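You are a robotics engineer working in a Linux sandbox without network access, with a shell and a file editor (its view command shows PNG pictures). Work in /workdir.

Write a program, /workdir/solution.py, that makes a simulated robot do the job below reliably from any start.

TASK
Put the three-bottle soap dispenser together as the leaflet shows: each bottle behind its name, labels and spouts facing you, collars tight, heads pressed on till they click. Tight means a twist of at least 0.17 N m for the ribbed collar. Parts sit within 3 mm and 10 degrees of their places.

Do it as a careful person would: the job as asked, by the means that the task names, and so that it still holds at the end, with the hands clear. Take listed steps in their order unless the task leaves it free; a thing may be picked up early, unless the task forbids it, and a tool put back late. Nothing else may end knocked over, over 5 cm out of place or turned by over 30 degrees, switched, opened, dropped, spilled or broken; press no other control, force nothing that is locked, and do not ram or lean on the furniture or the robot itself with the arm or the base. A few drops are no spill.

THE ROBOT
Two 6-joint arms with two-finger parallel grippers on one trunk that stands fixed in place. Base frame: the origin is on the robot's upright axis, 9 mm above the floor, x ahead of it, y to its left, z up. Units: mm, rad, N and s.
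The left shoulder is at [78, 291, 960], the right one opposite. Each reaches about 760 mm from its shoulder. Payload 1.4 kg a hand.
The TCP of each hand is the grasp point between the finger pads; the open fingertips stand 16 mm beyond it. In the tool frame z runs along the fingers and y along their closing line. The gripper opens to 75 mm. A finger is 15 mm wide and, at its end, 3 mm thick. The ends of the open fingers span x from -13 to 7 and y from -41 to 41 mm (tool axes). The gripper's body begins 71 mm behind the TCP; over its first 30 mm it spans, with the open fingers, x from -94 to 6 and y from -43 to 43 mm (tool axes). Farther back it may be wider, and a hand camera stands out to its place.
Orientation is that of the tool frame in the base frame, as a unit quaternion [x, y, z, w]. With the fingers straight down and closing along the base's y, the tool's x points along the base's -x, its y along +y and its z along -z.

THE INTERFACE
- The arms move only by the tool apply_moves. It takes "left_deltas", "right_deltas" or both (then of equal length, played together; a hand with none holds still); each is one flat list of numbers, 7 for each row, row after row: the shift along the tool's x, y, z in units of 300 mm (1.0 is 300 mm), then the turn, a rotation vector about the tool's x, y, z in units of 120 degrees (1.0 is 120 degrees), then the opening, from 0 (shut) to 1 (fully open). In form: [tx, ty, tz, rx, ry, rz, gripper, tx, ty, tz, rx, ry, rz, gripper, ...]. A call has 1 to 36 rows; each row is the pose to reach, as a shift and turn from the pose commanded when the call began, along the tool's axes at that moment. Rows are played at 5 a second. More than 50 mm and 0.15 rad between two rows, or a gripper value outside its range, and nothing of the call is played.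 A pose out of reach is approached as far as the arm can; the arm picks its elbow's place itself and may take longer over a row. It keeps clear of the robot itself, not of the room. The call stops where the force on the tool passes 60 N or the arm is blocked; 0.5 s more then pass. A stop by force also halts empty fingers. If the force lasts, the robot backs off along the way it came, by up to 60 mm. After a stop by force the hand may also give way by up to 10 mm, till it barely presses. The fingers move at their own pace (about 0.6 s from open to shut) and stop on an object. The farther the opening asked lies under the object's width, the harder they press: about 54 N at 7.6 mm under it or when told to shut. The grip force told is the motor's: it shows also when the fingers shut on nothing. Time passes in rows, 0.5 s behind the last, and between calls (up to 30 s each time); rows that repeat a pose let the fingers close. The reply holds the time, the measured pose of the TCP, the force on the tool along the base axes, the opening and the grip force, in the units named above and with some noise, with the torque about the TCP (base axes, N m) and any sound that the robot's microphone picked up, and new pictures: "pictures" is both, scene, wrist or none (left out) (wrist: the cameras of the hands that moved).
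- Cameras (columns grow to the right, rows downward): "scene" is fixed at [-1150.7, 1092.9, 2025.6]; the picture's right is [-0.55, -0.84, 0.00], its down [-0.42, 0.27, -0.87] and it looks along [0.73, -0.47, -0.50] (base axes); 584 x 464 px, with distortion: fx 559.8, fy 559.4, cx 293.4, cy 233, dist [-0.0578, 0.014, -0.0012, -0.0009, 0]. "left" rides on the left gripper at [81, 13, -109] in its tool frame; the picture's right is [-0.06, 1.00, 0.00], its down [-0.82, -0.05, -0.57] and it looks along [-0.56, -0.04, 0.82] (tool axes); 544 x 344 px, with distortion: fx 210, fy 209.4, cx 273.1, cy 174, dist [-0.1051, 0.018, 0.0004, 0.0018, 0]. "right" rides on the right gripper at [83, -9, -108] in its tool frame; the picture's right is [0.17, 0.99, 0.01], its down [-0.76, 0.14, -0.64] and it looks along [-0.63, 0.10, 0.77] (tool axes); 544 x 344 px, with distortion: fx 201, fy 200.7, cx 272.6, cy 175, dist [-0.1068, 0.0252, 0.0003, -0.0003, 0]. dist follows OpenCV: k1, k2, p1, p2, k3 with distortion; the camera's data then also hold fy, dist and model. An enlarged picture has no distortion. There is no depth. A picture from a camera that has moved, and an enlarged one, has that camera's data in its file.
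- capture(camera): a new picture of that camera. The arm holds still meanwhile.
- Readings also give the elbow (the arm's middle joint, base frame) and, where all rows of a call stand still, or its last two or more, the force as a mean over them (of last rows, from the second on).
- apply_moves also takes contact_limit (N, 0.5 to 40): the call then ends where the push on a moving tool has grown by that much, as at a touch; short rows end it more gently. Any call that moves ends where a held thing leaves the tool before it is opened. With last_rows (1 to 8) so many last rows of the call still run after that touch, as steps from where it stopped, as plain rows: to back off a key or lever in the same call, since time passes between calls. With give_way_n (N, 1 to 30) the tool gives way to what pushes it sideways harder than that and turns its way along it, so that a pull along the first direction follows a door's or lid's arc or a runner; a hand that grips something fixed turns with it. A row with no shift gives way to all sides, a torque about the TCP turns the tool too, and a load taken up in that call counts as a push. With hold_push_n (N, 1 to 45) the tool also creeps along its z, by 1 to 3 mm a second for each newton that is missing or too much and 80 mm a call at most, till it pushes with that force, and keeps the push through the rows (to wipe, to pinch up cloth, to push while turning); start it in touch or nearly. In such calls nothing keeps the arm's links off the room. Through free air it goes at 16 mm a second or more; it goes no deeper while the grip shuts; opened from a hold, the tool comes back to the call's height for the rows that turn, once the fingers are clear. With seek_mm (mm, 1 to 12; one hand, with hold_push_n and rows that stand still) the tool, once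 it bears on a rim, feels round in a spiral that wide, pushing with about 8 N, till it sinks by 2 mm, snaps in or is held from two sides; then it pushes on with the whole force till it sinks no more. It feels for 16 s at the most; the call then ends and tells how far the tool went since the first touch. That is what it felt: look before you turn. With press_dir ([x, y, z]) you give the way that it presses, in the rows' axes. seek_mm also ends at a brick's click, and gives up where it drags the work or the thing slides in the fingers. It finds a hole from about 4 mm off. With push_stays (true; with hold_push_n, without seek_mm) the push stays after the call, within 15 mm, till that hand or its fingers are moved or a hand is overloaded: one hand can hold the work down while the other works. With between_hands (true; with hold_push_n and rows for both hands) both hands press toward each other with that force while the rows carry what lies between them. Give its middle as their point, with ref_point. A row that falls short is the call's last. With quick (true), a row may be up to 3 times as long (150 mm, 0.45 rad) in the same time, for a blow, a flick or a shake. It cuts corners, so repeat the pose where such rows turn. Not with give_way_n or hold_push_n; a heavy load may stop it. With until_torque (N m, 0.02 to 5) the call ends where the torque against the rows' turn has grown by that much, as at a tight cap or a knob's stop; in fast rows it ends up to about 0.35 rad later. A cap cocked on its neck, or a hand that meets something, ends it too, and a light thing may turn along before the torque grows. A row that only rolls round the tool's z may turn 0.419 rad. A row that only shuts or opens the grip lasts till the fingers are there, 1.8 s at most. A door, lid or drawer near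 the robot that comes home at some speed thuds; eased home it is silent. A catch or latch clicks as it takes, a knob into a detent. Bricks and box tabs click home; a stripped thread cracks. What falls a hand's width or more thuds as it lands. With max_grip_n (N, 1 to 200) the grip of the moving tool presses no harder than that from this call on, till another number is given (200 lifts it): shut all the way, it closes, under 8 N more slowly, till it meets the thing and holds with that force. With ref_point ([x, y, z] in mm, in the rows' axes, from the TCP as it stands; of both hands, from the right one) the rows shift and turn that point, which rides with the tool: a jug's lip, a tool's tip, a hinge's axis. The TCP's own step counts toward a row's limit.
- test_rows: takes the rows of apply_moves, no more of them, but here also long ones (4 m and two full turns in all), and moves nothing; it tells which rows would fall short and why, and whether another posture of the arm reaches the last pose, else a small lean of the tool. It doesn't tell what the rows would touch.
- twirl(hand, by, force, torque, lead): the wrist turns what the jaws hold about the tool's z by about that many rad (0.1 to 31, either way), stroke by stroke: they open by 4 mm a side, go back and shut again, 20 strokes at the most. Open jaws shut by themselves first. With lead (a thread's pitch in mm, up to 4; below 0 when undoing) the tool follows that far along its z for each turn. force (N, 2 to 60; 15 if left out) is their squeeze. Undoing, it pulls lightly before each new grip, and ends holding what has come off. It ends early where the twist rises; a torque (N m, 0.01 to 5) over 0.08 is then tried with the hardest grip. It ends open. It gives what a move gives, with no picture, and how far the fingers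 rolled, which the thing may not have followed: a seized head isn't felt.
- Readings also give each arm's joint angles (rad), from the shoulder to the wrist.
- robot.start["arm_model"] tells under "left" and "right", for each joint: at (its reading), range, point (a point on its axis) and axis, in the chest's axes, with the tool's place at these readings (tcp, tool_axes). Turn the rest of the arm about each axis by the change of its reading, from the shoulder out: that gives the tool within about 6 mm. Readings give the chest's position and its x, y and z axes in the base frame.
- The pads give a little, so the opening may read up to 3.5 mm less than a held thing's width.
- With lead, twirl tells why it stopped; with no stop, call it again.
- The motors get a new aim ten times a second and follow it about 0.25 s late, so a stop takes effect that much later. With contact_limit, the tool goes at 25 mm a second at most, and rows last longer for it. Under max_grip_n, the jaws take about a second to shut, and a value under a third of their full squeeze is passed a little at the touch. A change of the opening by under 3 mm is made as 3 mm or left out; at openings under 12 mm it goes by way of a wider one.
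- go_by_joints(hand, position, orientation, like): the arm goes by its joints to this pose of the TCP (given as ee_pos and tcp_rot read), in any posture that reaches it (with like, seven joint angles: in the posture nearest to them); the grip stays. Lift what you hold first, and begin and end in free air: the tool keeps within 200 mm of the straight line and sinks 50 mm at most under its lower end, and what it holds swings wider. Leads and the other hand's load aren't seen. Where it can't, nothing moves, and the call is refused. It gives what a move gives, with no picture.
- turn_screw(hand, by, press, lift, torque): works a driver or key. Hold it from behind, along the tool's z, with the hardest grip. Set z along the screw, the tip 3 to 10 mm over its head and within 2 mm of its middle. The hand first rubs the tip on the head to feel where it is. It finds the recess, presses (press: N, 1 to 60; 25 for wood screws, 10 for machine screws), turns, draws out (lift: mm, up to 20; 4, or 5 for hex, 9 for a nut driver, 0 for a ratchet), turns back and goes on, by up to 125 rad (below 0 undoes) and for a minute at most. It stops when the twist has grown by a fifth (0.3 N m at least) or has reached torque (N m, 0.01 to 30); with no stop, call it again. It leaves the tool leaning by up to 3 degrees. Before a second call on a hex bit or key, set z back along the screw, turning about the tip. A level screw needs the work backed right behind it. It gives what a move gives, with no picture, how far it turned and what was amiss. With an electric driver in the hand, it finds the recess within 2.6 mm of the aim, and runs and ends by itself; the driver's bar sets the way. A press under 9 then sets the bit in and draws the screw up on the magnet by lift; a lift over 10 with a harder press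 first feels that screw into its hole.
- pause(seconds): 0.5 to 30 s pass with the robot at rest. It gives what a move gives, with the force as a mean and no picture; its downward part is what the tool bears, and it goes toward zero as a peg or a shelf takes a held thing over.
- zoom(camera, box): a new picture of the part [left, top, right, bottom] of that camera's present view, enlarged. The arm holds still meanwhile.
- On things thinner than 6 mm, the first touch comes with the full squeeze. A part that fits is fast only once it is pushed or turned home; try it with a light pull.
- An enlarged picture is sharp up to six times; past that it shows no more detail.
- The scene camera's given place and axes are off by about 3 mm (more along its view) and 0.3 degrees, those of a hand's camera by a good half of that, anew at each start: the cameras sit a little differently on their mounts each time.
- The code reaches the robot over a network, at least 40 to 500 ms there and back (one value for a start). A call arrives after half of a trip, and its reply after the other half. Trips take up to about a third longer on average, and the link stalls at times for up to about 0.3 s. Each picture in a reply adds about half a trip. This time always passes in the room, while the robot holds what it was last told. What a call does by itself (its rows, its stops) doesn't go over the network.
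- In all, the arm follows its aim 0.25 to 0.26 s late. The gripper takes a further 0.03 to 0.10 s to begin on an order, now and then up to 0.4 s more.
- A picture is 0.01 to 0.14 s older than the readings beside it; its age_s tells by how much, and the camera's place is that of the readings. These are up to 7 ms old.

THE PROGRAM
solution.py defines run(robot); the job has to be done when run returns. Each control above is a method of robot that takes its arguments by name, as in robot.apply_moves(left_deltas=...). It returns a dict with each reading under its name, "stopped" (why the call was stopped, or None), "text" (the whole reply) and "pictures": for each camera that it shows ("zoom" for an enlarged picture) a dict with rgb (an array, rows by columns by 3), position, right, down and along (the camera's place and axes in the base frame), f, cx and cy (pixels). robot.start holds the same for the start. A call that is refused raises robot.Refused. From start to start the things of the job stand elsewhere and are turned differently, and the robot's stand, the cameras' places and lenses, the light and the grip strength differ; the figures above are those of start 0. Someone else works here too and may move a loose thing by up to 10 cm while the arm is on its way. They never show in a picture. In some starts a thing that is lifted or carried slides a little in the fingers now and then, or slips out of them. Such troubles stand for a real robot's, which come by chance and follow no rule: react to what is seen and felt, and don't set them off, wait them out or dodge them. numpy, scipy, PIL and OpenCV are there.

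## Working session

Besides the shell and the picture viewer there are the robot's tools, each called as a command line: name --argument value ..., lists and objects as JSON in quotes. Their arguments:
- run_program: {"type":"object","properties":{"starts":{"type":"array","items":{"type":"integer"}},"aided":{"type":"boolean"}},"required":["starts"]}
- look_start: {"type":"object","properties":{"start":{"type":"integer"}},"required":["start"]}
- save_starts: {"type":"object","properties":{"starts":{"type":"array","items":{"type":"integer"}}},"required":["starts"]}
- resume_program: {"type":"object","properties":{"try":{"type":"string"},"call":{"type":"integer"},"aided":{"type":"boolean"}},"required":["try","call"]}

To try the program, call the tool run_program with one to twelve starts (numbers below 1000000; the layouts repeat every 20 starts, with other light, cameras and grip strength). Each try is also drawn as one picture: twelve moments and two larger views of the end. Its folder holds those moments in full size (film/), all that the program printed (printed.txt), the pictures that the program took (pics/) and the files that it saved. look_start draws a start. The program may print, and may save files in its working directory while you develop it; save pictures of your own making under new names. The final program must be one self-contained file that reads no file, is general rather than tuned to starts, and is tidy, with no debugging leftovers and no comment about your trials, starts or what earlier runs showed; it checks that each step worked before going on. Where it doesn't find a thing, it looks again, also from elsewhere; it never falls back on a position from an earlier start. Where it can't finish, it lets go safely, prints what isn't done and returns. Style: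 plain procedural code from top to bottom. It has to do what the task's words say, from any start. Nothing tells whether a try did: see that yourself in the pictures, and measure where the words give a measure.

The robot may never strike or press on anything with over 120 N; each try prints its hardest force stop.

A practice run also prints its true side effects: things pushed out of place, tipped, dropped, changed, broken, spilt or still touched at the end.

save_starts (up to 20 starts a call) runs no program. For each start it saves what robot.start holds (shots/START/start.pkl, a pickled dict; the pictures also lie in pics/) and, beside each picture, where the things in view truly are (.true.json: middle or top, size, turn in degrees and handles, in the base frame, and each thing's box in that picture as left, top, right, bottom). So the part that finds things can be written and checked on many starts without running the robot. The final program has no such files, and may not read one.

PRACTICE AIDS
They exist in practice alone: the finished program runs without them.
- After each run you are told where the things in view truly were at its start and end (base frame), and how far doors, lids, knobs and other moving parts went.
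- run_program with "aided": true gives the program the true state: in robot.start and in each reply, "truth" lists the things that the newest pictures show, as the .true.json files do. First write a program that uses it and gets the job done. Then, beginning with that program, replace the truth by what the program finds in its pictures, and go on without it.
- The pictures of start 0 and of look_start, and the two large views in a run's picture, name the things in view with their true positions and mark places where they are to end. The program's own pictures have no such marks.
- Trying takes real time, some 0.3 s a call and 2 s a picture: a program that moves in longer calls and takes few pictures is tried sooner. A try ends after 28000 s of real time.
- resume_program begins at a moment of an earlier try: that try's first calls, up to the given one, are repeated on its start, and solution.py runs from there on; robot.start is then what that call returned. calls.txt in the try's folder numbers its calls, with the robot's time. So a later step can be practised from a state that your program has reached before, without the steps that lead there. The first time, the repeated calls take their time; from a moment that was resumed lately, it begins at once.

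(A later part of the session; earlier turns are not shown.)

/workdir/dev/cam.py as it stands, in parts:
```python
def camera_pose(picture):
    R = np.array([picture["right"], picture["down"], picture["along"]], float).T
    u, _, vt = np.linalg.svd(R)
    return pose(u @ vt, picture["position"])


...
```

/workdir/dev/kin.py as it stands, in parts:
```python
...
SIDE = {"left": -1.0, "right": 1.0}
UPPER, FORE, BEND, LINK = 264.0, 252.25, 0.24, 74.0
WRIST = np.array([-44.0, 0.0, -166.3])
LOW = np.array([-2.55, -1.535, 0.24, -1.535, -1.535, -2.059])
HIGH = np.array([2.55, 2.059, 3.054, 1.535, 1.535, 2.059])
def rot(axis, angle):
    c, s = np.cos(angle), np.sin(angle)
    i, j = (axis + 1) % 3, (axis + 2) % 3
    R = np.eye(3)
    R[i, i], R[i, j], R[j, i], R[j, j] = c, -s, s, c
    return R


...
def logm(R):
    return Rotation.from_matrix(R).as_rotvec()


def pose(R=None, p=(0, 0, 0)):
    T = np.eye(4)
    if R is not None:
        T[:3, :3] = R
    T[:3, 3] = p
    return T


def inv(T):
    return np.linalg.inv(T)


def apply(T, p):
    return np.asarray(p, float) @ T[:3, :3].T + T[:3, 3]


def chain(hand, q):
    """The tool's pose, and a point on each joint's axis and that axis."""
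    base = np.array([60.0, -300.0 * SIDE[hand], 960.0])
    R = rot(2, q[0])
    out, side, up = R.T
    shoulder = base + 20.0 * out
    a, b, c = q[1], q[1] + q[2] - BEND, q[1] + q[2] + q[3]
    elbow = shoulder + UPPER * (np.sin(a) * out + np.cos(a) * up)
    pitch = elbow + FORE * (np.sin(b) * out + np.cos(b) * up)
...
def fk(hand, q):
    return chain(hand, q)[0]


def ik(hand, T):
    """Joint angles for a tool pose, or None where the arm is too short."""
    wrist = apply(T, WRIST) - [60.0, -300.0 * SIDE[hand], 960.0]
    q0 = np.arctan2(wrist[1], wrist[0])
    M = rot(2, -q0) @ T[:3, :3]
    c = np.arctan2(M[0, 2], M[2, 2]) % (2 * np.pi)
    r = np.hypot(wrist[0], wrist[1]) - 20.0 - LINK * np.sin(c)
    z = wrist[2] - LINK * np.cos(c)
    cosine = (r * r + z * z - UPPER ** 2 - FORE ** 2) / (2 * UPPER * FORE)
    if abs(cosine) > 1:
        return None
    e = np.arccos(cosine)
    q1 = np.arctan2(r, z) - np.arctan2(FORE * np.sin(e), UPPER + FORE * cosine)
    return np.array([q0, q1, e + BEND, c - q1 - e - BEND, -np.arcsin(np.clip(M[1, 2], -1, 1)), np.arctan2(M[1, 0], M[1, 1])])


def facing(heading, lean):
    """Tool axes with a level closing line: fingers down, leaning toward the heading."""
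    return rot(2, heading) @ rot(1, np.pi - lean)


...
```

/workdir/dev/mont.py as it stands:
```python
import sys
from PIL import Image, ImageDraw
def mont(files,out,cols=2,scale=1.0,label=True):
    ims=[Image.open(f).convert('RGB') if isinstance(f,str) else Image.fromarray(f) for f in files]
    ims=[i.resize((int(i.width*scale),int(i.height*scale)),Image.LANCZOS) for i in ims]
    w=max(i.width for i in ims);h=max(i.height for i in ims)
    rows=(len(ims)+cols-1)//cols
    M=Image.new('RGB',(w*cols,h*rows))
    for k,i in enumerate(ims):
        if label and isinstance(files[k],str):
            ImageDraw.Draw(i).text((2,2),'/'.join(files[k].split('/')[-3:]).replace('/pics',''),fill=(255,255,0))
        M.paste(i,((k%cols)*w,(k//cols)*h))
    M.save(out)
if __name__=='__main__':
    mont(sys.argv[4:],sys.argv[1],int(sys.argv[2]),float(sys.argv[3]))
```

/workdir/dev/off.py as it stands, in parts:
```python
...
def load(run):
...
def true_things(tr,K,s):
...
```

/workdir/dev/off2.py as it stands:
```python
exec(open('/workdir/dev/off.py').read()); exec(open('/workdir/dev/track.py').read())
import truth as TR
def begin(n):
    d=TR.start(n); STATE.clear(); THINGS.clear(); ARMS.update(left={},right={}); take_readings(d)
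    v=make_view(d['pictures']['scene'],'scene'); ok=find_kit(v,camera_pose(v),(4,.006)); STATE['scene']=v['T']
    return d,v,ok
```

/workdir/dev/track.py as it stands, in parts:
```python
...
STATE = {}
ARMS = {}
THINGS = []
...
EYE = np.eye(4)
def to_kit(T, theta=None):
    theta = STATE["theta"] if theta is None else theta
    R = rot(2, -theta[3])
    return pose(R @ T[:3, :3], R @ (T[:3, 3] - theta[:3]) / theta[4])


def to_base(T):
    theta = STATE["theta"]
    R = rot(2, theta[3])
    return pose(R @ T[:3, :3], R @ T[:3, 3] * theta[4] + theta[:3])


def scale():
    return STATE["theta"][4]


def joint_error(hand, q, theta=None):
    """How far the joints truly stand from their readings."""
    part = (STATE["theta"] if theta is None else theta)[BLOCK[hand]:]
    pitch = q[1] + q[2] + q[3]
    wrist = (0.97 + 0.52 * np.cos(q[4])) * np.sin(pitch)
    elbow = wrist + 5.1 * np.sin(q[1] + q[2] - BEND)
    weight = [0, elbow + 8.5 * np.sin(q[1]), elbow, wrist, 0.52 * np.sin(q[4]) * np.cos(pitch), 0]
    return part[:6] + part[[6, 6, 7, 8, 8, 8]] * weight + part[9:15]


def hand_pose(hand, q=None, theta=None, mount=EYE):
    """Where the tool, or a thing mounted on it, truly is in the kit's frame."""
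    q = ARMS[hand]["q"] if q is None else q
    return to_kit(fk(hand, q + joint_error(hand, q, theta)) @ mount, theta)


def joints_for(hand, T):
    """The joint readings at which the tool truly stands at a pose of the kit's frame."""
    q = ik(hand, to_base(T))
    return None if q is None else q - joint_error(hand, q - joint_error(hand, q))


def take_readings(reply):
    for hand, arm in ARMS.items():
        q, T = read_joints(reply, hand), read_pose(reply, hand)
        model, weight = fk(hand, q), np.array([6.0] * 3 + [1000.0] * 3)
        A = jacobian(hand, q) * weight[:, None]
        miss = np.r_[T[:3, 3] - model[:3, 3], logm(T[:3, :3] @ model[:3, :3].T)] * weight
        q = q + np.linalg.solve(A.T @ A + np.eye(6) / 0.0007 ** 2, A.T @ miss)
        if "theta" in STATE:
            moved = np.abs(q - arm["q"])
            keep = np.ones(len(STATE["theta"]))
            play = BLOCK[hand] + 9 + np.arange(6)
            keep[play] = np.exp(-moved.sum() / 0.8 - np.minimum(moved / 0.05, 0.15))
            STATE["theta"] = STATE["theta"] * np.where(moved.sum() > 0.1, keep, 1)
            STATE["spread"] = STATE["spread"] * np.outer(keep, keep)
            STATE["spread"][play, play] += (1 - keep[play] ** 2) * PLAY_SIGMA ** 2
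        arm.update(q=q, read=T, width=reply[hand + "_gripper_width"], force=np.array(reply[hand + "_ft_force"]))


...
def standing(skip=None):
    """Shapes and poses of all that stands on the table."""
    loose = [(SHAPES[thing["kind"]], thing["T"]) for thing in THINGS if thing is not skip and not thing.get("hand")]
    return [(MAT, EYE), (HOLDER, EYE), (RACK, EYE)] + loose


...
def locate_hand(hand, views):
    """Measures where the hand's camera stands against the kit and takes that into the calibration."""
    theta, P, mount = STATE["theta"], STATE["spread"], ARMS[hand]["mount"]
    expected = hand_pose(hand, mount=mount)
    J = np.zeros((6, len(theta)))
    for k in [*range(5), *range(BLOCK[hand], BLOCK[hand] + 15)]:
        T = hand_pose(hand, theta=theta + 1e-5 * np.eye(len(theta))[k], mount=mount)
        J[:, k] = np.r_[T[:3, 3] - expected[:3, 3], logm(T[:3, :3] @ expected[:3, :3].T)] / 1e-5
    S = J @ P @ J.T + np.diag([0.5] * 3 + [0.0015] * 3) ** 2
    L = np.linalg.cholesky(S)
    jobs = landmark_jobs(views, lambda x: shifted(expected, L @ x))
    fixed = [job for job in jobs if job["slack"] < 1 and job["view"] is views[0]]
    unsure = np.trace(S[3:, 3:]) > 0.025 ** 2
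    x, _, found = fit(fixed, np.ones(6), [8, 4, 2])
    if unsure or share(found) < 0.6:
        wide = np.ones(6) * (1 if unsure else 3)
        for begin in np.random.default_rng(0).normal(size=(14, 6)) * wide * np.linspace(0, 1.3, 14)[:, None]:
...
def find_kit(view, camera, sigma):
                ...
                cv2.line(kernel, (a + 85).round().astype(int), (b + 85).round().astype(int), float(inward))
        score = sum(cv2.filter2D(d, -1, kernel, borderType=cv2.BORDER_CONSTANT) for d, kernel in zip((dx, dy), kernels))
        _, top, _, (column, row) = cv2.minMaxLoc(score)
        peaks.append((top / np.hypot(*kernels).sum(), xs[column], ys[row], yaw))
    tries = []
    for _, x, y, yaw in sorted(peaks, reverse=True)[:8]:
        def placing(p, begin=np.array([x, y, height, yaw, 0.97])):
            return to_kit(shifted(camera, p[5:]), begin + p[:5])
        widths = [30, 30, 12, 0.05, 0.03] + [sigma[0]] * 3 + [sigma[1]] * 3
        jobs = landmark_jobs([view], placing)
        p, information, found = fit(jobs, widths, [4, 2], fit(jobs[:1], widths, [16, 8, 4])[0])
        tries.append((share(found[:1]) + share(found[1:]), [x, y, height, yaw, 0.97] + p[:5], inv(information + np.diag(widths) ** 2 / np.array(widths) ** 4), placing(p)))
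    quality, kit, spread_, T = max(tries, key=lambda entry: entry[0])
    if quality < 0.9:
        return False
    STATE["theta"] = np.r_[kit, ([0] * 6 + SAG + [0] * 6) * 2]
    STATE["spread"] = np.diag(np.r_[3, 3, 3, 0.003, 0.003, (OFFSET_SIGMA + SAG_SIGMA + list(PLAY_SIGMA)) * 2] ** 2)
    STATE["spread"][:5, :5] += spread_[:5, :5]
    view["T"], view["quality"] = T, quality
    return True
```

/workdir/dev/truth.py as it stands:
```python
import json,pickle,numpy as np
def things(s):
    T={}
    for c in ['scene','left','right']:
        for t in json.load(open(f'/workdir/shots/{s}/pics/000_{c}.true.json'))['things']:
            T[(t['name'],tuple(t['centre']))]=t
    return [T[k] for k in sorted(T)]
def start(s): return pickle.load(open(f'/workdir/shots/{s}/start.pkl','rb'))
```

```bash
cd /workdir; cat dev/off.py; ls runs runs/008_start18 runs/005_start2 runs/005_start2/pics | head -120; python3 -c "
import sys; sys.path.insert(0,'dev')
import truth as TR
for t in TR.things(0): print(t)
"
```

```text
exec(open('/workdir/dev/kin.py').read()+open('/workdir/dev/cam.py').read()+open('/workdir/dev/edges.py').read())
import sys,pickle,time; sys.path.insert(0,'/workdir/dev')
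from mont import mont
np.set_printoptions(precision=2,suppress=True,linewidth=200)
I4=np.eye(4)
def hand_hulls(w):
    out=[]
    for s in (-1,1):
        P=np.array([(4,-1,17),(-6,-1,17),(4,4,17),(-6,4,17),(7,-1,5),(7,6,5),(-80,-1,-65),(-5,-1,-70),(-2,45,-70),(-85,45,-70),(-2,45,-85),(-85,45,-85)],float)
        P[:,1]=s*(P[:,1]+w/2); out.append(P)
    out.append(np.array([(x,y,z) for x in(-94,6) for y in(-max(55,w/2+45),max(55,w/2+45)) for z in(-70,-130)],float))
    return out
def mkview(pic,tool=None,w=75):
    v=dict(pic); v['tone']=cv2.GaussianBlur(16*np.sqrt(v['rgb'].astype(np.float32)+10),(0,0),0.6)
    v['mask']=np.zeros(v['rgb'].shape[:2],np.uint8)
    if tool is not None:
        M=inv(camera_pose(v))@tool
        for P in hand_hulls(w):
            P=np.vstack([P]+[(P+p)/2 for p in P])
            cv2.fillConvexPoly(v['mask'],cv2.convexHull(to_pixels(v,apply(M,P)).astype(np.int32)),1)
        v['mask']=cv2.dilate(v['mask'],np.ones((7,7),np.uint8))
    return v
def draw(v,things,step=None,im=None,col=(255,0,255),k=1):
    im=cv2.resize(v['rgb'],None,fx=k,fy=k,interpolation=cv2.INTER_CUBIC) if im is None else im
    for i,(sh,T) in enumerate(things):
        e=model_edges(v,sh,T,things[:i]+things[i+1:],step or 5*np.linalg.norm(v['T'][:3,3]-T[:3,3])/v['f'])
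        for u in (project(v,apply(T,e[0]))+.5)*k: im[int(u[1]),int(u[0])]=col
    return im
def load(run):
    L=pickle.load(open(f'/workdir/runs/{run}/log.pkl','rb'))
    tr=L[0]['r']['truth']
    B=[t for t in tr if t['name']=='dispenser holder'][0]
    s=[t for t in tr if t['name']=='dispenser kit board'][0]['size'][0]/880
    K=pose(rot(2,np.radians(B['yaw'])),B['centre'][:2]+[B['foot_top_z'][0]])
    V=[]
    for i,e in enumerate(L):
        if 'left_ee_pos' in e['r']: last=e['r']
        for c,p in e['r']['pictures'].items():
            h=e['kw']['camera'] if c=='zoom' else c
            v=mkview(p,read_pose(last,h),last[h+'_gripper_width']) if h in SIDE else mkview(p)
            v['T']=inv(K)@camera_pose(v); v['T'][:3,3]/=s; v['T0']=v['T'].copy()
            v.update(hand=h,i=i,tag=e['tag'],zoom=c=='zoom',r=last,cmd=e['cmd']); V.append(v)
    return V,K,s,tr
def ba(groups,scene,P,free,reaches,camsig=(10,.05),psig=3.0,use=None):
    """groups: lists of views sharing a pose; scene(P,view)->[(name,shapes,T,slack)]"""
    nf=len(free); P0=dict(P)
    for reach in reaches:
        data=[];cache={}
        for g in groups:
            cols=[]
            for v in g:
                th=scene(P,v); alt=cache.get(v['run']) or cache.setdefault(v['run'],[scene({**P,k:P[k]+1e-3},v) if not k.startswith('_') or k.startswith('_'+v['run']+'_') else None for k in free])
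                for ti,(name,shapes,T,slack) in enumerate(th):
                    if use and not use(name,v): continue
                    others=[(b,c) for a,b,c,d in th]; M=inv(v['T'])@T
                    eye=apply(inv(T),v['T'][:3,3]); st=5*np.linalg.norm(M[:3,3])/v['f']
                    es=[(si,shape_edges(sh,eye,st)) for si,sh in enumerate(shapes) if sh['edges']]
                    si=np.concatenate([np.full(len(e[0]),k) for k,e in es]); e=[np.concatenate(c) for c in zip(*[e for k,e in es])]
                    ok=in_sight(v,apply(T,e[0]),others); e=[c[ok] for c in e]; si=si[ok]
                    if not ok.any(): continue
                    u,n=edge_pixels(v,M,e)
                    lh=lambda S:(np.array([s['low'] for s in S])[si],np.array([s['high'] for s in S])[si])
                    lo,hi=lh(shapes); fr=np.clip((e[0]-lo)/np.maximum(hi-lo,1e-6),0,1)
                    J=[]
                    for d in np.diag([1e-2]*3+[1e-4]*3): J.append(((to_pixels(v,apply(inv(shifted(v['T'],d))@T,e[0]))-u)*n).sum(1)/d.sum())
                    for a,k in zip(alt,free):
                        if a is None or (k[0]=='_' and name not in k): J.append(0*J[0]); continue
                        l2,h2=lh(a[ti][1]); p=e[0]+(l2-lo)*(1-fr)+(h2-hi)*fr
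                        J.append(((project(v,apply(a[ti][2],p))-u)*n).sum(1)/1e-3)
                    ppm=v['f']/np.linalg.norm(apply(M,e[0]),axis=1)
                    rc=max(1.5,reach*np.median(ppm))
                    pl,stg=find_steps(v['tone'],u,n,np.ceil(rc))
                    cols.append((np.array(J).T,np.hypot(.4,slack*ppm),np.full(len(u),rc),pl,stg))
            data.append([np.concatenate(c) for c in zip(*cols)] if cols else None)
        N=6*len(groups); x=np.zeros(N+nf)
        for wd in (.6,.45,.3,.2,.15,.15):
            A=np.diag(([camsig[0]**-2]*3+[camsig[1]**-2]*3)*len(groups)+[psig**-2]*nf); b=np.zeros(N+nf); b[N:]=[(P0[k]-P[k])/psig**2 for k in free]; good=[]
            for gi,d in enumerate(data):
                if d is None: good.append((0,0)); continue
                J,bl,rc,pl,stg=d; ix=np.r_[6*gi:6*gi+6,N:N+nf]; sc=np.hypot(bl,wd*rc)
                m=pl-(J@x[ix])[:,None]; w=stg**2/(stg**2+9)*(.6+.4*stg/np.maximum(stg[:,:1],1e-6))/(1+(m/sc[:,None])**2/2)**2
                c=w.argmax(1); i=np.arange(len(c)); w=w[i,c]/(3*sc)**2
                A[np.ix_(ix,ix)]+=J.T@(J*w[:,None]); b[ix]+=J.T@(w*pl[i,c]); good.append((((abs(m[i,c])<2*bl)&(stg[i,c]>1.5)).sum(),len(c)))
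                groups[gi][0]['H']=J[:,:6].T@(J[:,:6]*w[:,None]); groups[gi][0]['good']=good[-1]
            x=np.linalg.solve(A,b)
        for gi,g in enumerate(groups):
            T=shifted(g[0]['T'],x[6*gi:6*gi+6])
            for v in g: v['T']=T
        for k,d in zip(free,x[N:]): P[k]+=d
    good=np.array(good); print('good',good.sum(0),' '.join(f'{k}={P[k]:.2f}' for k in free if not k.startswith('_')))
    return good
exec(open('/workdir/dev/kit.py').read())
def true_things(tr,K,s):
    out=[]
    for t in tr:
        for n,c in (('bottle',(0,0,61)),('plate',(0,0,3)),('collar',(0,0,8)),('head',(0,-10.5,10.5)),('stem',(0,0,68.75))):
            if n in t['name']:
                T=pose(K[:3,:3].T@rot(2,np.radians(t['yaw'])),apply(inv(K),t['centre'])/s)@pose(p=-np.array(c))
                z={'plate':12,'stem':5}.get(n,0)
                if abs(T[2,3]-z)<2: T[2,3]=z
                out.append((n,T))
    return out
runs:
002_start1
003_start1
004_start2
005_start18
005_start2
005_start5
006_start18
007_start18
008_start18

runs/005_start2:
calls.txt
film
film.png
log.pkl
pics
printed.txt
solution.py

runs/005_start2/pics:
000_left.json
000_left.png
000_right.json
000_right.png
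000_scene.json
000_scene.png
001_scene.json
001_scene.png
002_scene.json
002_scene.png
003_zoom.json
003_zoom.png
004_zoom.json
004_zoom.png
005_zoom.json
005_zoom.png
006_left.json
006_left.png
007_left.json
007_left.png
009_left.json
009_left.png
010_left.json
010_left.png
012_left.json
012_left.png
013_left.json
013_left.png
014_left.json
014_left.png
016_left.json
016_left.png
017_left.json
017_left.png
019_left.json
019_left.png
020_left.json
020_left.png
022_left.json
022_left.png
023_left.json
023_left.png
024_left.json
024_left.png
026_left.json
026_left.png
027_left.json
027_left.png
028_left.json
028_left.png
030_left.json
030_left.png
031_left.json
031_left.png
032_left.json
032_left.png
034_left.json
034_left.png
035_left.json
035_left.png
036_left.json
036_left.png
038_zoom.json
038_zoom.png
039_zoom.json
039_zoom.png
040_left.json
040_left.png
041_zoom.json
041_zoom.png
042_zoom.json
042_zoom.png
043_left.json
043_left.png
045_zoom.json
045_zoom.png
046_zoom.json
046_zoom.png
047_left.json
047_left.png
048_zoom.json
048_zoom.png
049_zoom.json
049_zoom.png
053_right.json
053_right.png
055_right.json
055_right.png
056_right.json
056_right.png
057_right.json
057_right.png
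059_right.json
059_right.png
060_right.json
060_right.png
062_right.json
062_right.png
063_right.json
{'name': 'dispenser holder', 'centre': [479.0, 121.0, 799.0], 'size': [233.0, 79.0, 122.0], 'yaw': -93.0, 'tilt': 0, 'foot_top_z': [738.0, 860.0], 'box': [418, 170, 528, 236]}
{'name': 'dispenser kit board', 'centre': [479.0, 121.0, 786.0], 'size': [822.0, 308.0, 110.0], 'yaw': -93.0, 'tilt': 0, 'foot_top_z': [731.0, 841.0], 'box': [307, 92, 552, 243]}
{'name': 'neck plate', 'centre': [605.0, 389.0, 752.0], 'size': [233.0, 37.0, 6.0], 'yaw': 84.0, 'tilt': 0, 'foot_top_z': [750.0, 755.0], 'box': [467, 218, 531, 239]}
{'name': 'pump head', 'centre': [355.0, -223.0, 748.0], 'size': [24.0, 44.0, 20.0], 'yaw': -155.0, 'tilt': 0, 'foot_top_z': [738.0, 758.0], 'box': [364, 121, 388, 134]}
{'name': 'pump head', 'centre': [377.0, -155.0, 748.0], 'size': [24.0, 44.0, 20.0], 'yaw': -132.0, 'tilt': 0, 'foot_top_z': [738.0, 758.0], 'box': [388, 136, 410, 151]}
{'name': 'pump head', 'centre': [378.0, -98.0, 748.0], 'size': [24.0, 44.0, 20.0], 'yaw': 104.0, 'tilt': 0, 'foot_top_z': [738.0, 758.0], 'box': [414, 137, 430, 157]}
{'name': 'pump stem', 'centre': [563.0, -209.0, 807.0], 'size': [21.0, 21.0, 129.0], 'yaw': -93.0, 'tilt': 0, 'foot_top_z': [743.0, 872.0]}
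{'name': 'pump stem', 'centre': [566.0, -165.0, 807.0], 'size': [21.0, 21.0, 129.0], 'yaw': -64.0, 'tilt': 0, 'foot_top_z': [743.0, 872.0], 'box': [356, 195, 362, 209]}
{'name': 'pump stem', 'centre': [568.0, -120.0, 807.0], 'size': [21.0, 21.0, 129.0], 'yaw': 73.0, 'tilt': 0, 'foot_top_z': [743.0, 872.0], 'box': [369, 197, 387, 239]}
{'name': 'ribbed collar', 'centre': [436.0, -191.0, 746.0], 'size': [32.0, 32.0, 15.0], 'yaw': 60.0, 'tilt': 0, 'foot_top_z': [738.0, 753.0], 'box': [363, 152, 378, 165]}
{'name': 'ribbed collar', 'centre': [462.0, -94.0, 746.0], 'size': [32.0, 32.0, 15.0], 'yaw': 135.0, 'tilt': 0, 'foot_top_z': [738.0, 753.0], 'box': [393, 167, 408, 179]}
{'name': 'ribbed collar', 'centre': [471.0, -224.0, 746.0], 'size': [32.0, 32.0, 15.0], 'yaw': 38.0, 'tilt': 0, 'foot_top_z': [738.0, 753.0], 'box': [344, 161, 358, 173]}
{'name': 'square body soap bottle', 'centre': [450.0, 394.0, 795.0], 'size': [47.0, 47.0, 114.0], 'yaw': 165.0, 'tilt': 0, 'foot_top_z': [738.0, 852.0], 'box': [535, 196, 551, 210]}
{'name': 'square conditioner bottle', 'centre': [403.0, 322.0, 795.0], 'size': [47.0, 47.0, 114.0], 'yaw': 21.0, 'tilt': 0, 'foot_top_z': [738.0, 852.0], 'box': [531, 175, 551, 201]}
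{'name': 'square shampoo bottle', 'centre': [453.0, 461.0, 795.0], 'size': [47.0, 47.0, 114.0], 'yaw': -34.0, 'tilt': 0, 'foot_top_z': [738.0, 852.0]}
```

View /workdir/start0/pics/000_scene.png

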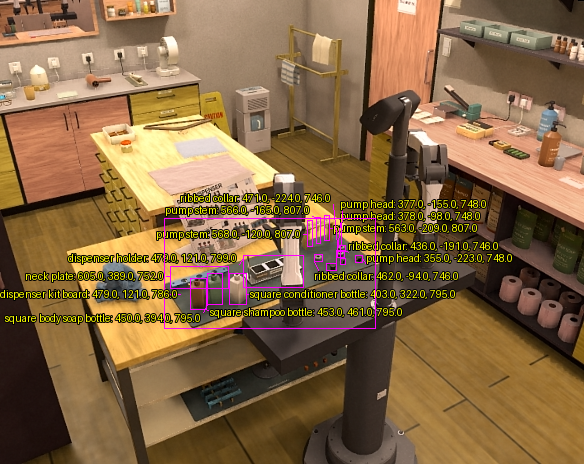

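```bash
cd /workdir; rm -f tmp/a.png; cd runs/005_start2/pics; python3 /workdir/dev/mont.py /workdir/tmp/a.png 3 1.0 006_left.png 016_left.png 026_left.png 036_left.png 040_left.png 047_left.png 053_right.png 060_right.png $(ls *_right.png | tail -1); cd /workdir; python3 - <<'E'
import sys,numpy as np; sys.path.insert(0,'dev')
import truth as TR
for n in range(20):
    T=TR.things(n); h=[t for t in T if t['name']=='dispenser holder']
    print(n,[ (t['centre'],t['yaw']) for t in h])
E
```

```text
0 [([479.0, 121.0, 799.0], -93.0)]
1 []
2 [([525.0, 66.0, 804.0], -85.0)]
3 []
4 [([469.0, 80.0, 808.0], -87.0)]
5 [([458.0, 296.0, 808.0], -79.0)]
6 [([509.0, 103.0, 816.0], -77.0)]
7 [([471.0, 165.0, 809.0], -80.0)]
8 [([532.0, 78.0, 806.0], -96.0)]
9 [([345.0, 379.0, 817.0], -59.0)]
10 [([505.0, 88.0, 808.0], -96.0)]
11 [([491.0, 53.0, 805.0], -100.0)]
12 [([474.0, 63.0, 802.0], -91.0)]
13 [([485.0, 227.0, 807.0], -81.0)]
14 [([518.0, 29.0, 809.0], -87.0)]
15 [([514.0, 73.0, 804.0], -104.0)]
16 [([508.0, 4.0, 800.0], -91.0)]
17 [([311.0, 425.0, 804.0], -48.0)]
18 [([483.0, 8.0, 809.0], -97.0)]
19 [([481.0, 39.0, 821.0], -91.0)]
```

View /workdir/tmp/a.png

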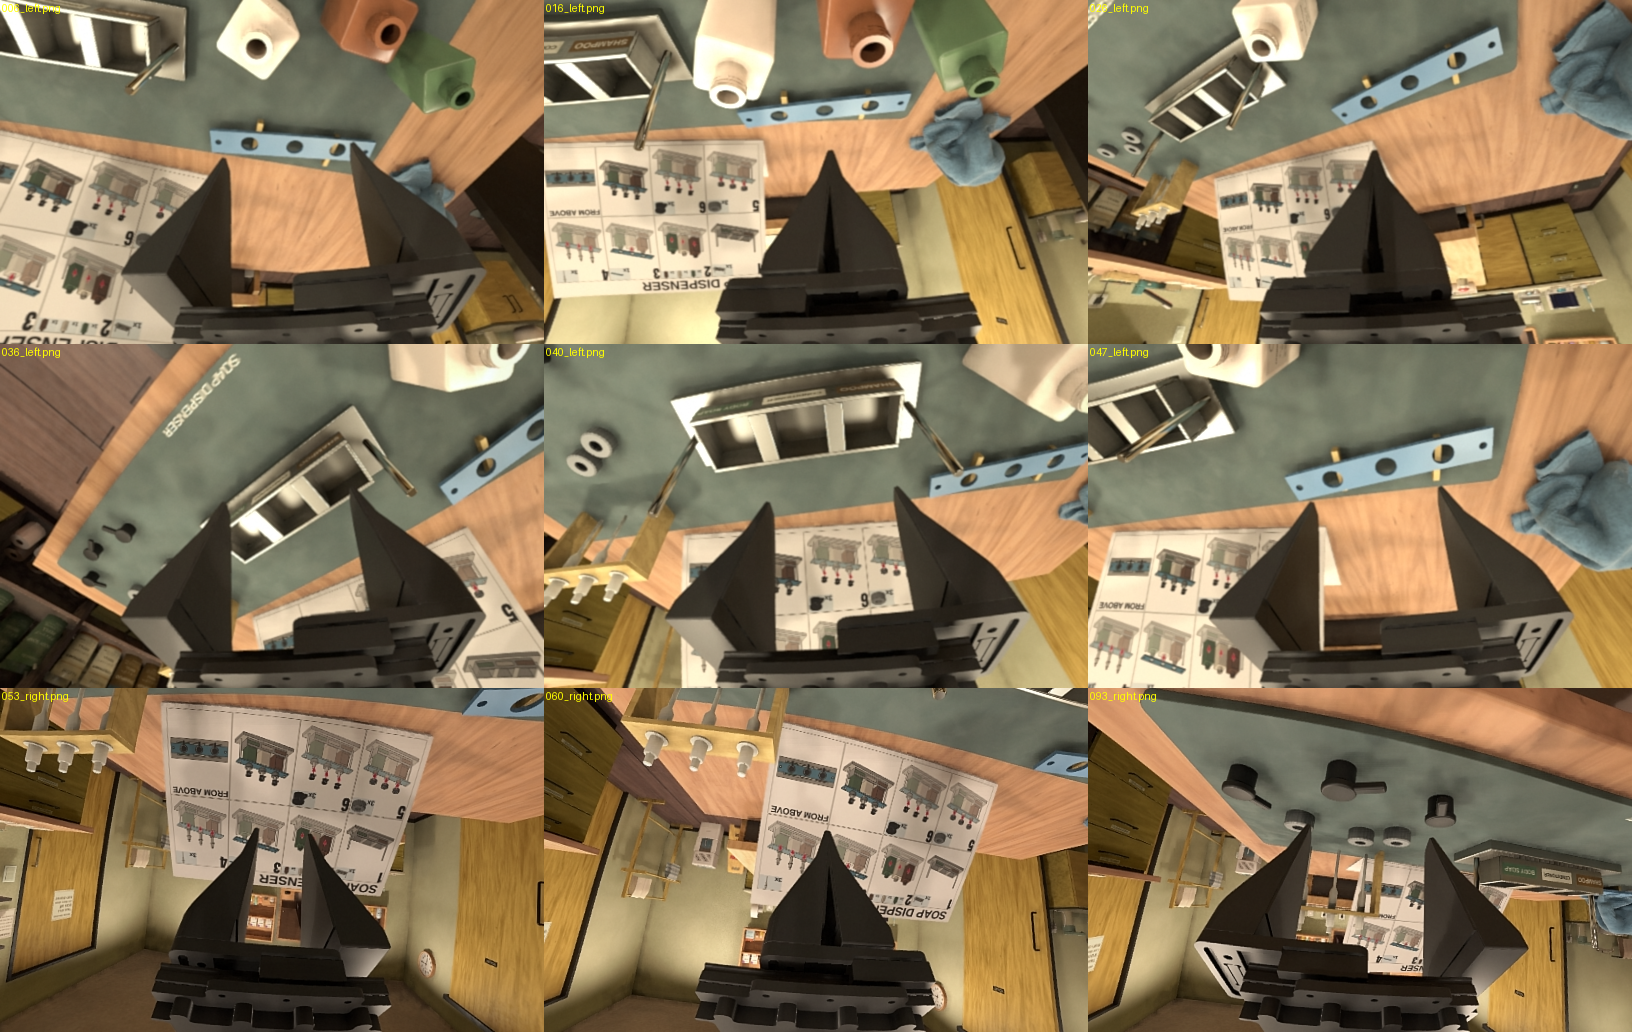

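```bash
cd /workdir; python3 - <<'E'
import re
s=open('dev/kin.py').read()
a=s.index('def ik(hand, T):'); b=s.index('def facing')
s=s[:a]+'''def ik(hand, T):
    """Joint angles for tool poses. Where the arm is too short, its elbow comes out straight."""
    x, y, z = np.moveaxis(T[..., :3, :3] @ WRIST + T[..., :3, 3] - [60.0, -300.0 * SIDE[hand], 960.0], -1, 0)
    q0 = np.arctan2(y, x)
    ahead, left, up = np.moveaxis(T[..., :3, :3], (-2, -1), (0, 1))
    out, side = np.cos(q0) * ahead + np.sin(q0) * left, np.cos(q0) * left - np.sin(q0) * ahead
    pitch = np.arctan2(out[2], up[2]) % (2 * np.pi)
    r, z = np.hypot(x, y) - 20.0 - LINK * np.sin(pitch), z - LINK * np.cos(pitch)
    elbow = np.arccos(np.clip((r * r + z * z - UPPER ** 2 - FORE ** 2) / (2 * UPPER * FORE), -1, 1))
    q1 = np.arctan2(r, z) - np.arctan2(FORE * np.sin(elbow), UPPER + FORE * np.cos(elbow))
    return np.stack([q0, q1, elbow + BEND, pitch - q1 - elbow - BEND, -np.arcsin(np.clip(side[2], -1, 1)), np.arctan2(side[0], side[1])], -1)


'''+s[b:]
s=s.replace('''    return np.asarray(p, float) @ T[:3, :3].T + T[:3, 3]
''','''    return np.asarray(p, float) @ T[:3, :3].T + T[:3, 3]


def raised(T, height):
    return pose(p=(0, 0, height)) @ T


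def between(A, B):
    """The shift and the turn, along the outer axes, that take pose A to pose B."""
    return np.r_[B[:3, 3] - A[:3, 3], logm(B[:3, :3] @ A[:3, :3].T)]
''')
open('dev/kin.py','w').write(s)
s=open('dev/track.py').read()
a=s.index('def to_base(T):'); b=s.index('def scale()')
s=s[:a]+'''def to_base(T):
    theta, T = STATE["theta"], T.copy()
    T[..., :3, 3] *= theta[4]
    return pose(rot(2, theta[3]), theta[:3]) @ T


'''+s[b:]
a=s.index('    pitch = q[1] + q[2] + q[3]'); b=s.index('def hand_pose')
s=s[:a]+'''    pitch = q[..., 1:4].sum(-1)
    wrist = (0.97 + 0.52 * np.cos(q[..., 4])) * np.sin(pitch)
    elbow = wrist + 5.1 * np.sin(q[..., 1] + q[..., 2] - BEND)
    weight = np.stack([0 * pitch, elbow + 8.5 * np.sin(q[..., 1]), elbow, wrist, 0.52 * np.sin(q[..., 4]) * np.cos(pitch), 0 * pitch], -1)
    return part[:6] + part[[6, 6, 7, 8, 8, 8]] * weight + part[9:15]


'''+s[b:]
s=s.replace("return None if q is None else q - joint_error","return q - joint_error")
s=s.replace('''        miss = np.r_[T[:3, 3] - model[:3, 3], logm(T[:3, :3] @ model[:3, :3].T)] * weight
''','''        miss = between(model, T) * weight
''')
s=s.replace('''        T = hand_pose(hand, theta=theta + 1e-5 * np.eye(len(theta))[k], mount=mount)
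        J[:, k] = np.r_[T[:3, 3] - expected[:3, 3], logm(T[:3, :3] @ expected[:3, :3].T)] / 1e-5
''','''        J[:, k] = between(expected, hand_pose(hand, theta=theta + 1e-5 * np.eye(len(theta))[k], mount=mount)) / 1e-5
''')
s=s.replace("widths = [30, 30, 12, 0.05, 0.03] + [sigma[0]] * 3 + [sigma[1]] * 3","widths = np.array([30, 30, 12, 0.05, 0.03] + [sigma[0]] * 3 + [sigma[1]] * 3)")
s=s.replace("np.diag(widths) ** 2 / np.array(widths) ** 4","np.diag(widths ** -2)")
s=s.replace('''view["T"], view["quality"] = T, quality''','''view["T"] = T''')
open('dev/track.py','w').write(s)
E
cat > dev/plan.py <<'E'


# The point of the finger pads that meets a part, and what else there is to keep clear of.
PAD = np.array([-1.0, 0.0, 8.5])
TABLE = [box(-2000, 2000, -2000, 2000, -500, 0), box(-500, 500, 200, 500, 0, 290), box(-900, -490, -100, 500, 0, 80)]
TRUNK = [box(-300, 140, -410, 410, 810, 910), box(-300, 70, -110, 110, 0, 1700)]
JOINT_MARGIN = np.array([0.1, 0.1, 0.3, 0.05, 0.15, 0.08])
LEANS = np.arange(-0.5, 1.65, 0.1)

# Ways to take each kind of part: the point held, the heading, the width there, the opening before, and whether
# the part can be mounted so. Each is repeated round the part's axis so many times. LIFT frees a part from its seat.
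HOLDS = {
    "bottle": (36, [((0, 0, 113), 0, 23, 46, True)]),
    "plate": (2, [((x, 0, 5), 0, 40, 58, True) for x in (-34, 34)] + [((x, 0, z), np.pi / 2, 46, 63, False) for x in (-34, 34) for z in (7, 10.5)]),
    "stem": (36, [((0, 0, 119), 0, 13.4, 36, True)]),
    "collar": (36, [((0, 0, 11.5), 0, 34, 50, True)]),
    "head": (36, [((0, 0, 16), 0, 26, 44, True)]),
}
LIFT = {"bottle": 60, "plate": 45, "stem": 125, "collar": 60, "head": 45}
BEST_LEAN = {"bottle": 0.2, "plate": 0.3, "stem": 0.5, "collar": 0.35, "head": 0.25}


def hand_balls(hand, width):
    """Balls (x, y, z, radius) that cover the hand, in the tool's frame and the kit's units."""
    blade = [(14, 1.6, (4, -5)), (7, 2.2, (3.5, -3, -10.5)), (-1, 2.9, (3, -6, -16)), (-10, 3.6, (2, -10, -22)),
             (-22, 6, (0, -14, -29)), (-37, 9, (-3, -20, -42)), (-55, 13, (-7, -34, -62))]
    balls = [(x, side * (width / 2 + r), z, r) for z, r, xs in blade for x in xs for side in (-1, 1)]
    balls += [(x, y, -88, 18) for x in (-10, -44, -78) for y in (-32, 0, 32)]
    balls += [(-44, 0, -125, 38), (-44, 0, -170, 42), (20, 0, -135, 18), (55, 0, -135, 18), (*apply(ARMS[hand]["mount"], (0, 0, -22)), 24)]
    return np.array(balls) / scale()


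def part_balls(kind, T):
    """Small balls on a grid through a part."""
    grids = [np.meshgrid(*[np.linspace(a, b, int((b - a) / 16) + 2) for a, b in zip(shape["low"] + 2, shape["high"] - 2)])
             for shape in SHAPES[kind] if shape["kind"] != "hole"]
    points = apply(T, np.vstack([np.stack(grid, -1).reshape(-1, 3) for grid in grids]))
    return np.c_[points, np.full(len(points), 2.0)]


def obstacles(skip=None):
    trunk = [dict(shape, low=shape["low"] / scale(), high=shape["high"] / scale()) for shape in TRUNK]
    return [(TABLE, EYE), (trunk, to_kit(EYE))] + standing(skip)[1:]


def gaps(tools, balls, things):
    """For each tool pose and each ball, the room left to the nearest of the things."""
    points = balls[:, :3] @ np.swapaxes(tools[..., :3, :3], -1, -2) + tools[..., None, :3, 3]
    least = np.full(points.shape[:-1], np.inf)
    for shapes, T in things:
        local = apply(inv(T), points)
        for shape in shapes:
            if shape["kind"] != "hole":
                offset, half = np.abs(local - (shape["low"] + shape["high"]) / 2), (shape["high"] - shape["low"]) / 2
                x, y, z = np.moveaxis(np.maximum(offset - half, 0), -1, 0)
                flat = np.hypot(x, y) if shape["kind"] == "box" else np.maximum(np.hypot(offset[..., 0], offset[..., 1]) - half[1], 0)
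                least = np.minimum(least, np.hypot(flat, z))
    return least - balls[:, 3]


def strain(hand, tools):
    """How awkward tool poses are for an arm: infinite where it can't take them."""
    q = joints_for(hand, tools)
    room = np.minimum(q - LOW, HIGH - q) - JOINT_MARGIN
    cost = ([0, 0.5, 3, 1, 1, 1] * np.exp(-np.maximum(room, 0) / [0.2, 0.2, 0.3, 0.15, 0.3, 0.2])).sum(-1)
    return np.where((room > 0).all(-1), cost + 0.3 * q[..., 4] ** 2 + 0.15 * q[..., 5] ** 2, np.inf)


def crowding(hand, tools, opening, things):
    """What it costs that the hand comes near things: infinite where it would touch."""
    balls = hand_balls(hand, opening * scale())
    room = (gaps(tools, balls, things) - np.clip((10 - balls[:, 2]) / 12, 0.3, 4)) / np.clip(-balls[:, 2] / 10, 2, 8)
    return np.where(room.min(-1) > 0, 2 * np.exp(-np.maximum(room.min(-1), 0)), np.inf)


def holds(kind):
    """All ways to hold a part: the tool's poses in its frame, by turn and by way, and for each way its data."""
    count, ways = HOLDS[kind]
    ways = [{"tool": pose(facing(heading, lean), point) @ pose(p=-PAD / scale()), "lean": lean, "width": width, "opening": opening, "mounts": mounts}
            for point, heading, width, opening, mounts in ways for lean in LEANS]
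    turns = np.array([pose(rot(2, 2 * np.pi * k / count)) for k in range(count)])
    return turns[:, None] @ np.array([way["tool"] for way in ways]), ways


def hold_costs(hand, thing, T):
    """The cost of each way to hold a part at this pose, and to come to it from above."""
    tools, ways = holds(thing["kind"])
    tools = T @ tools
    costs = np.maximum(strain(hand, tools), 0.5 * strain(hand, raised(tools, LIFT[thing["kind"]])))
    for opening in {way["opening"] for way in ways}:
        chosen = np.isfinite(costs) & [way["opening"] == opening for way in ways]
        costs[chosen] += np.max([crowding(hand, raised(tools[chosen], rise), opening, obstacles(thing)) for rise in (0, 20, 45)], 0)
    return costs + [(way["lean"] - BEST_LEAN[thing["kind"]]) ** 2 for way in ways]


def by_turn(first, second):
    """Costs of taking a part at one pose and leaving it at another, for each turn about its axis on the way."""
    return np.array([first + np.roll(second, -k, 0) for k in range(len(first))])


def resting_places(thing):
    """Where a part can be put down to be taken anew."""
    if thing["kind"] == "plate":
        return [pose(p=(x, 0, NECK_Z)) for x in (-PITCH / 2, PITCH / 2)]
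    if thing["kind"] == "stem":
        return []
    places = np.array([pose(p=(x, y, 0)) for x in range(-300, 301, 60) for y in (-115, -40)])
    return list(places[gaps(places, np.array([[0, 0, 10, 50.0]]), standing(thing)[1:])[:, 0] > 0])


def plan_move(thing, goal):
    """The next move that brings a part to its goal, or to a resting place from which it gets there better."""
    kind = thing["kind"]
    tools, ways = holds(kind)
    count = len(tools)
    own = np.array([crowding("left", tools[:, k], way["width"] + 6, [(SHAPES[kind], EYE)]) for k, way in enumerate(ways)]).T
    own = np.where(np.isfinite(own) | [not way["mounts"] and way["lean"] < 0.85 for way in ways], 0, np.inf)
    fits = np.where((np.arange(count) == 0) | (kind not in ("bottle", "head")), 0, np.inf)
    take = {hand: hold_costs(hand, thing, thing["T"]) + own for hand in ARMS}
    give = {hand: 2 * hold_costs(hand, thing, goal) + own + [0 if way["mounts"] else np.inf for way in ways] for hand in ARMS}
    plans = [(by_turn(take[hand], give[hand]) + fits[:, None, None], hand, goal) for hand in ARMS]
    if min(plan[0].min() for plan in plans) > REGRIP_COST:
        for place in resting_places(thing):
            rest = {hand: hold_costs(hand, thing, place) for hand in ARMS}
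            onward = np.min([by_turn(give[hand], rest[hand]).min((1, 2)) for hand in ARMS], 0)
            onward = by_turn(fits, onward).min(1) + REGRIP_COST * (1 + thing.get("rests", 0))
            plans += [(by_turn(take[hand], rest[hand]) + onward[:, None, None], hand, place) for hand in ARMS]
    costs, hand, place = min(plans, key=lambda plan: plan[0].min())
    turn, heading, way = np.unravel_index(costs.argmin(), costs.shape)
    return dict(ways[way], cost=costs.min(), hand=hand, tool=tools[heading, way], last=place is goal, to=place @ pose(rot(2, 2 * np.pi * turn / count)))


REGRIP_COST = 1.5
E
cat > tmp/a.py <<'E'
exec(open('/workdir/dev/off2.py').read()); exec(open('/workdir/dev/plan.py').read())
S=pickle.load(open('/workdir/tmp/starts.pkl','rb'))
print(S[0][1], S[0][2].keys())
for n in map(int,sys.argv[1:]):
    d=TR.start(n); STATE.clear(); THINGS.clear(); ARMS.update(left={},right={}); take_readings(d); STATE.update(S[n][2])
    for h in ARMS: ARMS[h]['mount']=inv(fk(h,ARMS[h]['q']))@camera_pose(d['pictures'][h])
    th=STATE['theta']; K=pose(rot(2,th[3]),th[:3])
    for k,T in true_things(TR.things(n),K,th[4]):
        T[2,3]={'plate':12,'stem':5}.get(k,0); THINGS.append(dict(kind=k,T=T))
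    print('start',n)
    for kind,z in (('bottle',13),('plate',113),('stem',30),('collar',122),('head',158)):
        out=[]
        for t,x in zip([t for t in THINGS if t['kind']==kind],(0,) if kind=='plate' else (-68,0,68)):
            for i in range(4):
                t0=time.time(); p=plan_move(t,pose(p=(x,0,z)))
                T=p['to']@p['tool']
                out.append(f"{p['hand'][0]} {p['cost']:.1f} l{p['lean']:.1f} h{np.degrees(np.arctan2(-T[0,1],T[1,1])):.0f}"+('|' if p['last'] else f" @{p['to'][0,3]:.0f},{p['to'][1,3]:.0f}"))
                t['T']=p['to']; t['rests']=i+1
                if p['last']: break
        print(' ',kind,' '.join(out),f'{time.time()-t0:.1f}s')
E
python3 tmp/a.py 0 8 13 17
```

```text
[479.   121.   738.    -1.62   0.93] dict_keys(['theta', 'spread', 'scene'])
start 0
  bottle l 1.2 l0.3 h130| l 0.9 l0.3 h50| l 0.6 l0.4 h60| 0.3s
  plate l 4.2 l0.5 h90 @-34,0 l 2.2 l0.2 h-0| 0.3s
  stem r 2.2 l1.1 h140| r 1.4 l0.9 h140| r 1.0 l0.8 h130| 0.3s
  collar l 2.9 l0.7 h80| l 1.9 l0.5 h70| r 2.4 l0.6 h130| 3.2s
  head l 1.6 l0.7 h90| l 0.9 l0.5 h70| r 2.9 l0.1 h-170 @180,-115 l 0.8 l0.5 h70| 0.5s
start 8
  bottle l 1.0 l0.5 h90| l 3.3 l0.4 h120 @0,-115 l 1.1 l0.5 h80| l 3.5 l0.3 h110 @0,-115 l 1.4 l0.6 h70| 0.3s
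  plate l 5.9 l0.7 h90 @34,0 r 3.5 l0.9 h180| 0.3s
  stem r 2.0 l1.1 h140| r 1.4 l0.9 h130| r 1.0 l0.9 h130| 0.2s
  collar r 4.1 l0.1 h120 @180,-115 l 1.5 l0.5 h80| l 2.0 l0.7 h70| r 2.1 l0.6 h130| 2.5s
  head r 3.4 l-0.0 h50 @180,-115 l 1.0 l0.6 h60| r 3.0 l0.1 h180 @180,-115 l 1.0 l0.6 h80| r 2.2 l0.6 h130| 3.8s
start 13
  bottle l 0.8 l0.3 h120| l 1.1 l0.3 h120| l 1.3 l0.3 h30| 0.5s
  plate l 3.0 l0.4 h-0| 0.3s
  stem l 3.2 l1.0 h130| r 2.4 l1.2 h130| r 1.8 l1.1 h130| 0.2s
  collar l 1.4 l0.4 h80| l 2.9 l0.7 h80| l 2.3 l0.7 h70| 2.9s
  head l 0.5 l0.4 h80| r 2.9 l0.3 h70 @240,-115 l 0.7 l0.4 h50| r 2.8 l0.2 h70 @240,-115 l 0.7 l0.5 h50| 0.4s
start 17
  bottle l 2.0 l-0.0 h170| l 1.2 l-0.0 h100| l 1.8 l-0.0 h-10| 1.7s
  plate l 1.9 l0.1 h-0| 0.2s
  stem l 2.2 l0.5 h140| l 2.4 l0.6 h130| l 2.6 l0.7 h120| 0.3s
  collar l 1.4 l0.1 h90| l 1.4 l0.1 h80| l 2.2 l0.4 h20| 2.7s
  head l 0.8 l0.1 h110| l 0.9 l0.1 h100| l 1.6 l0.2 h120| 3.0s
```

```bash
cd /workdir; df -h /workdir | tail -1; cat runs/008_start18/calls.txt | tail -8; python3 - <<'E'
import pickle,numpy as np
from PIL import Image
L=pickle.load(open('runs/008_start18/log.pkl','rb'))
for i,e in enumerate(L):
    if e['r']['pictures'] and i>0:
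        for c,p in e['r']['pictures'].items():
            im=np.array(Image.open(f'runs/008_start18/pics/{i:03d}_{c}.png')); print(i,c,(im==p['rgb']).all(),{k:v for k,v in p.items() if k!='rgb'})
        print({k:v for k,v in e['r'].items() if k not in('pictures','truth')})
        break
print(L[-5]['r']['text']); print(L[-3]['r']['text'])
E
```

```text
/dev/vda        252G  1.9G   80G   3% /
70 179.1 s apply_moves
71 180.8 s apply_moves
72 182.3 s apply_moves
73 184.3 s apply_moves
74 185.5 s apply_moves
75 189.2 s apply_moves
76 190.5 s apply_moves
77 193.3 s apply_movesTraceback (most recent call last):
  File "<stdin>", line 7, in <module>
    fp = builtins.open(filename, "rb")
FileNotFoundError: [Errno 2] No such file or directory: 'runs/008_start18/pics/057_left.png'
```

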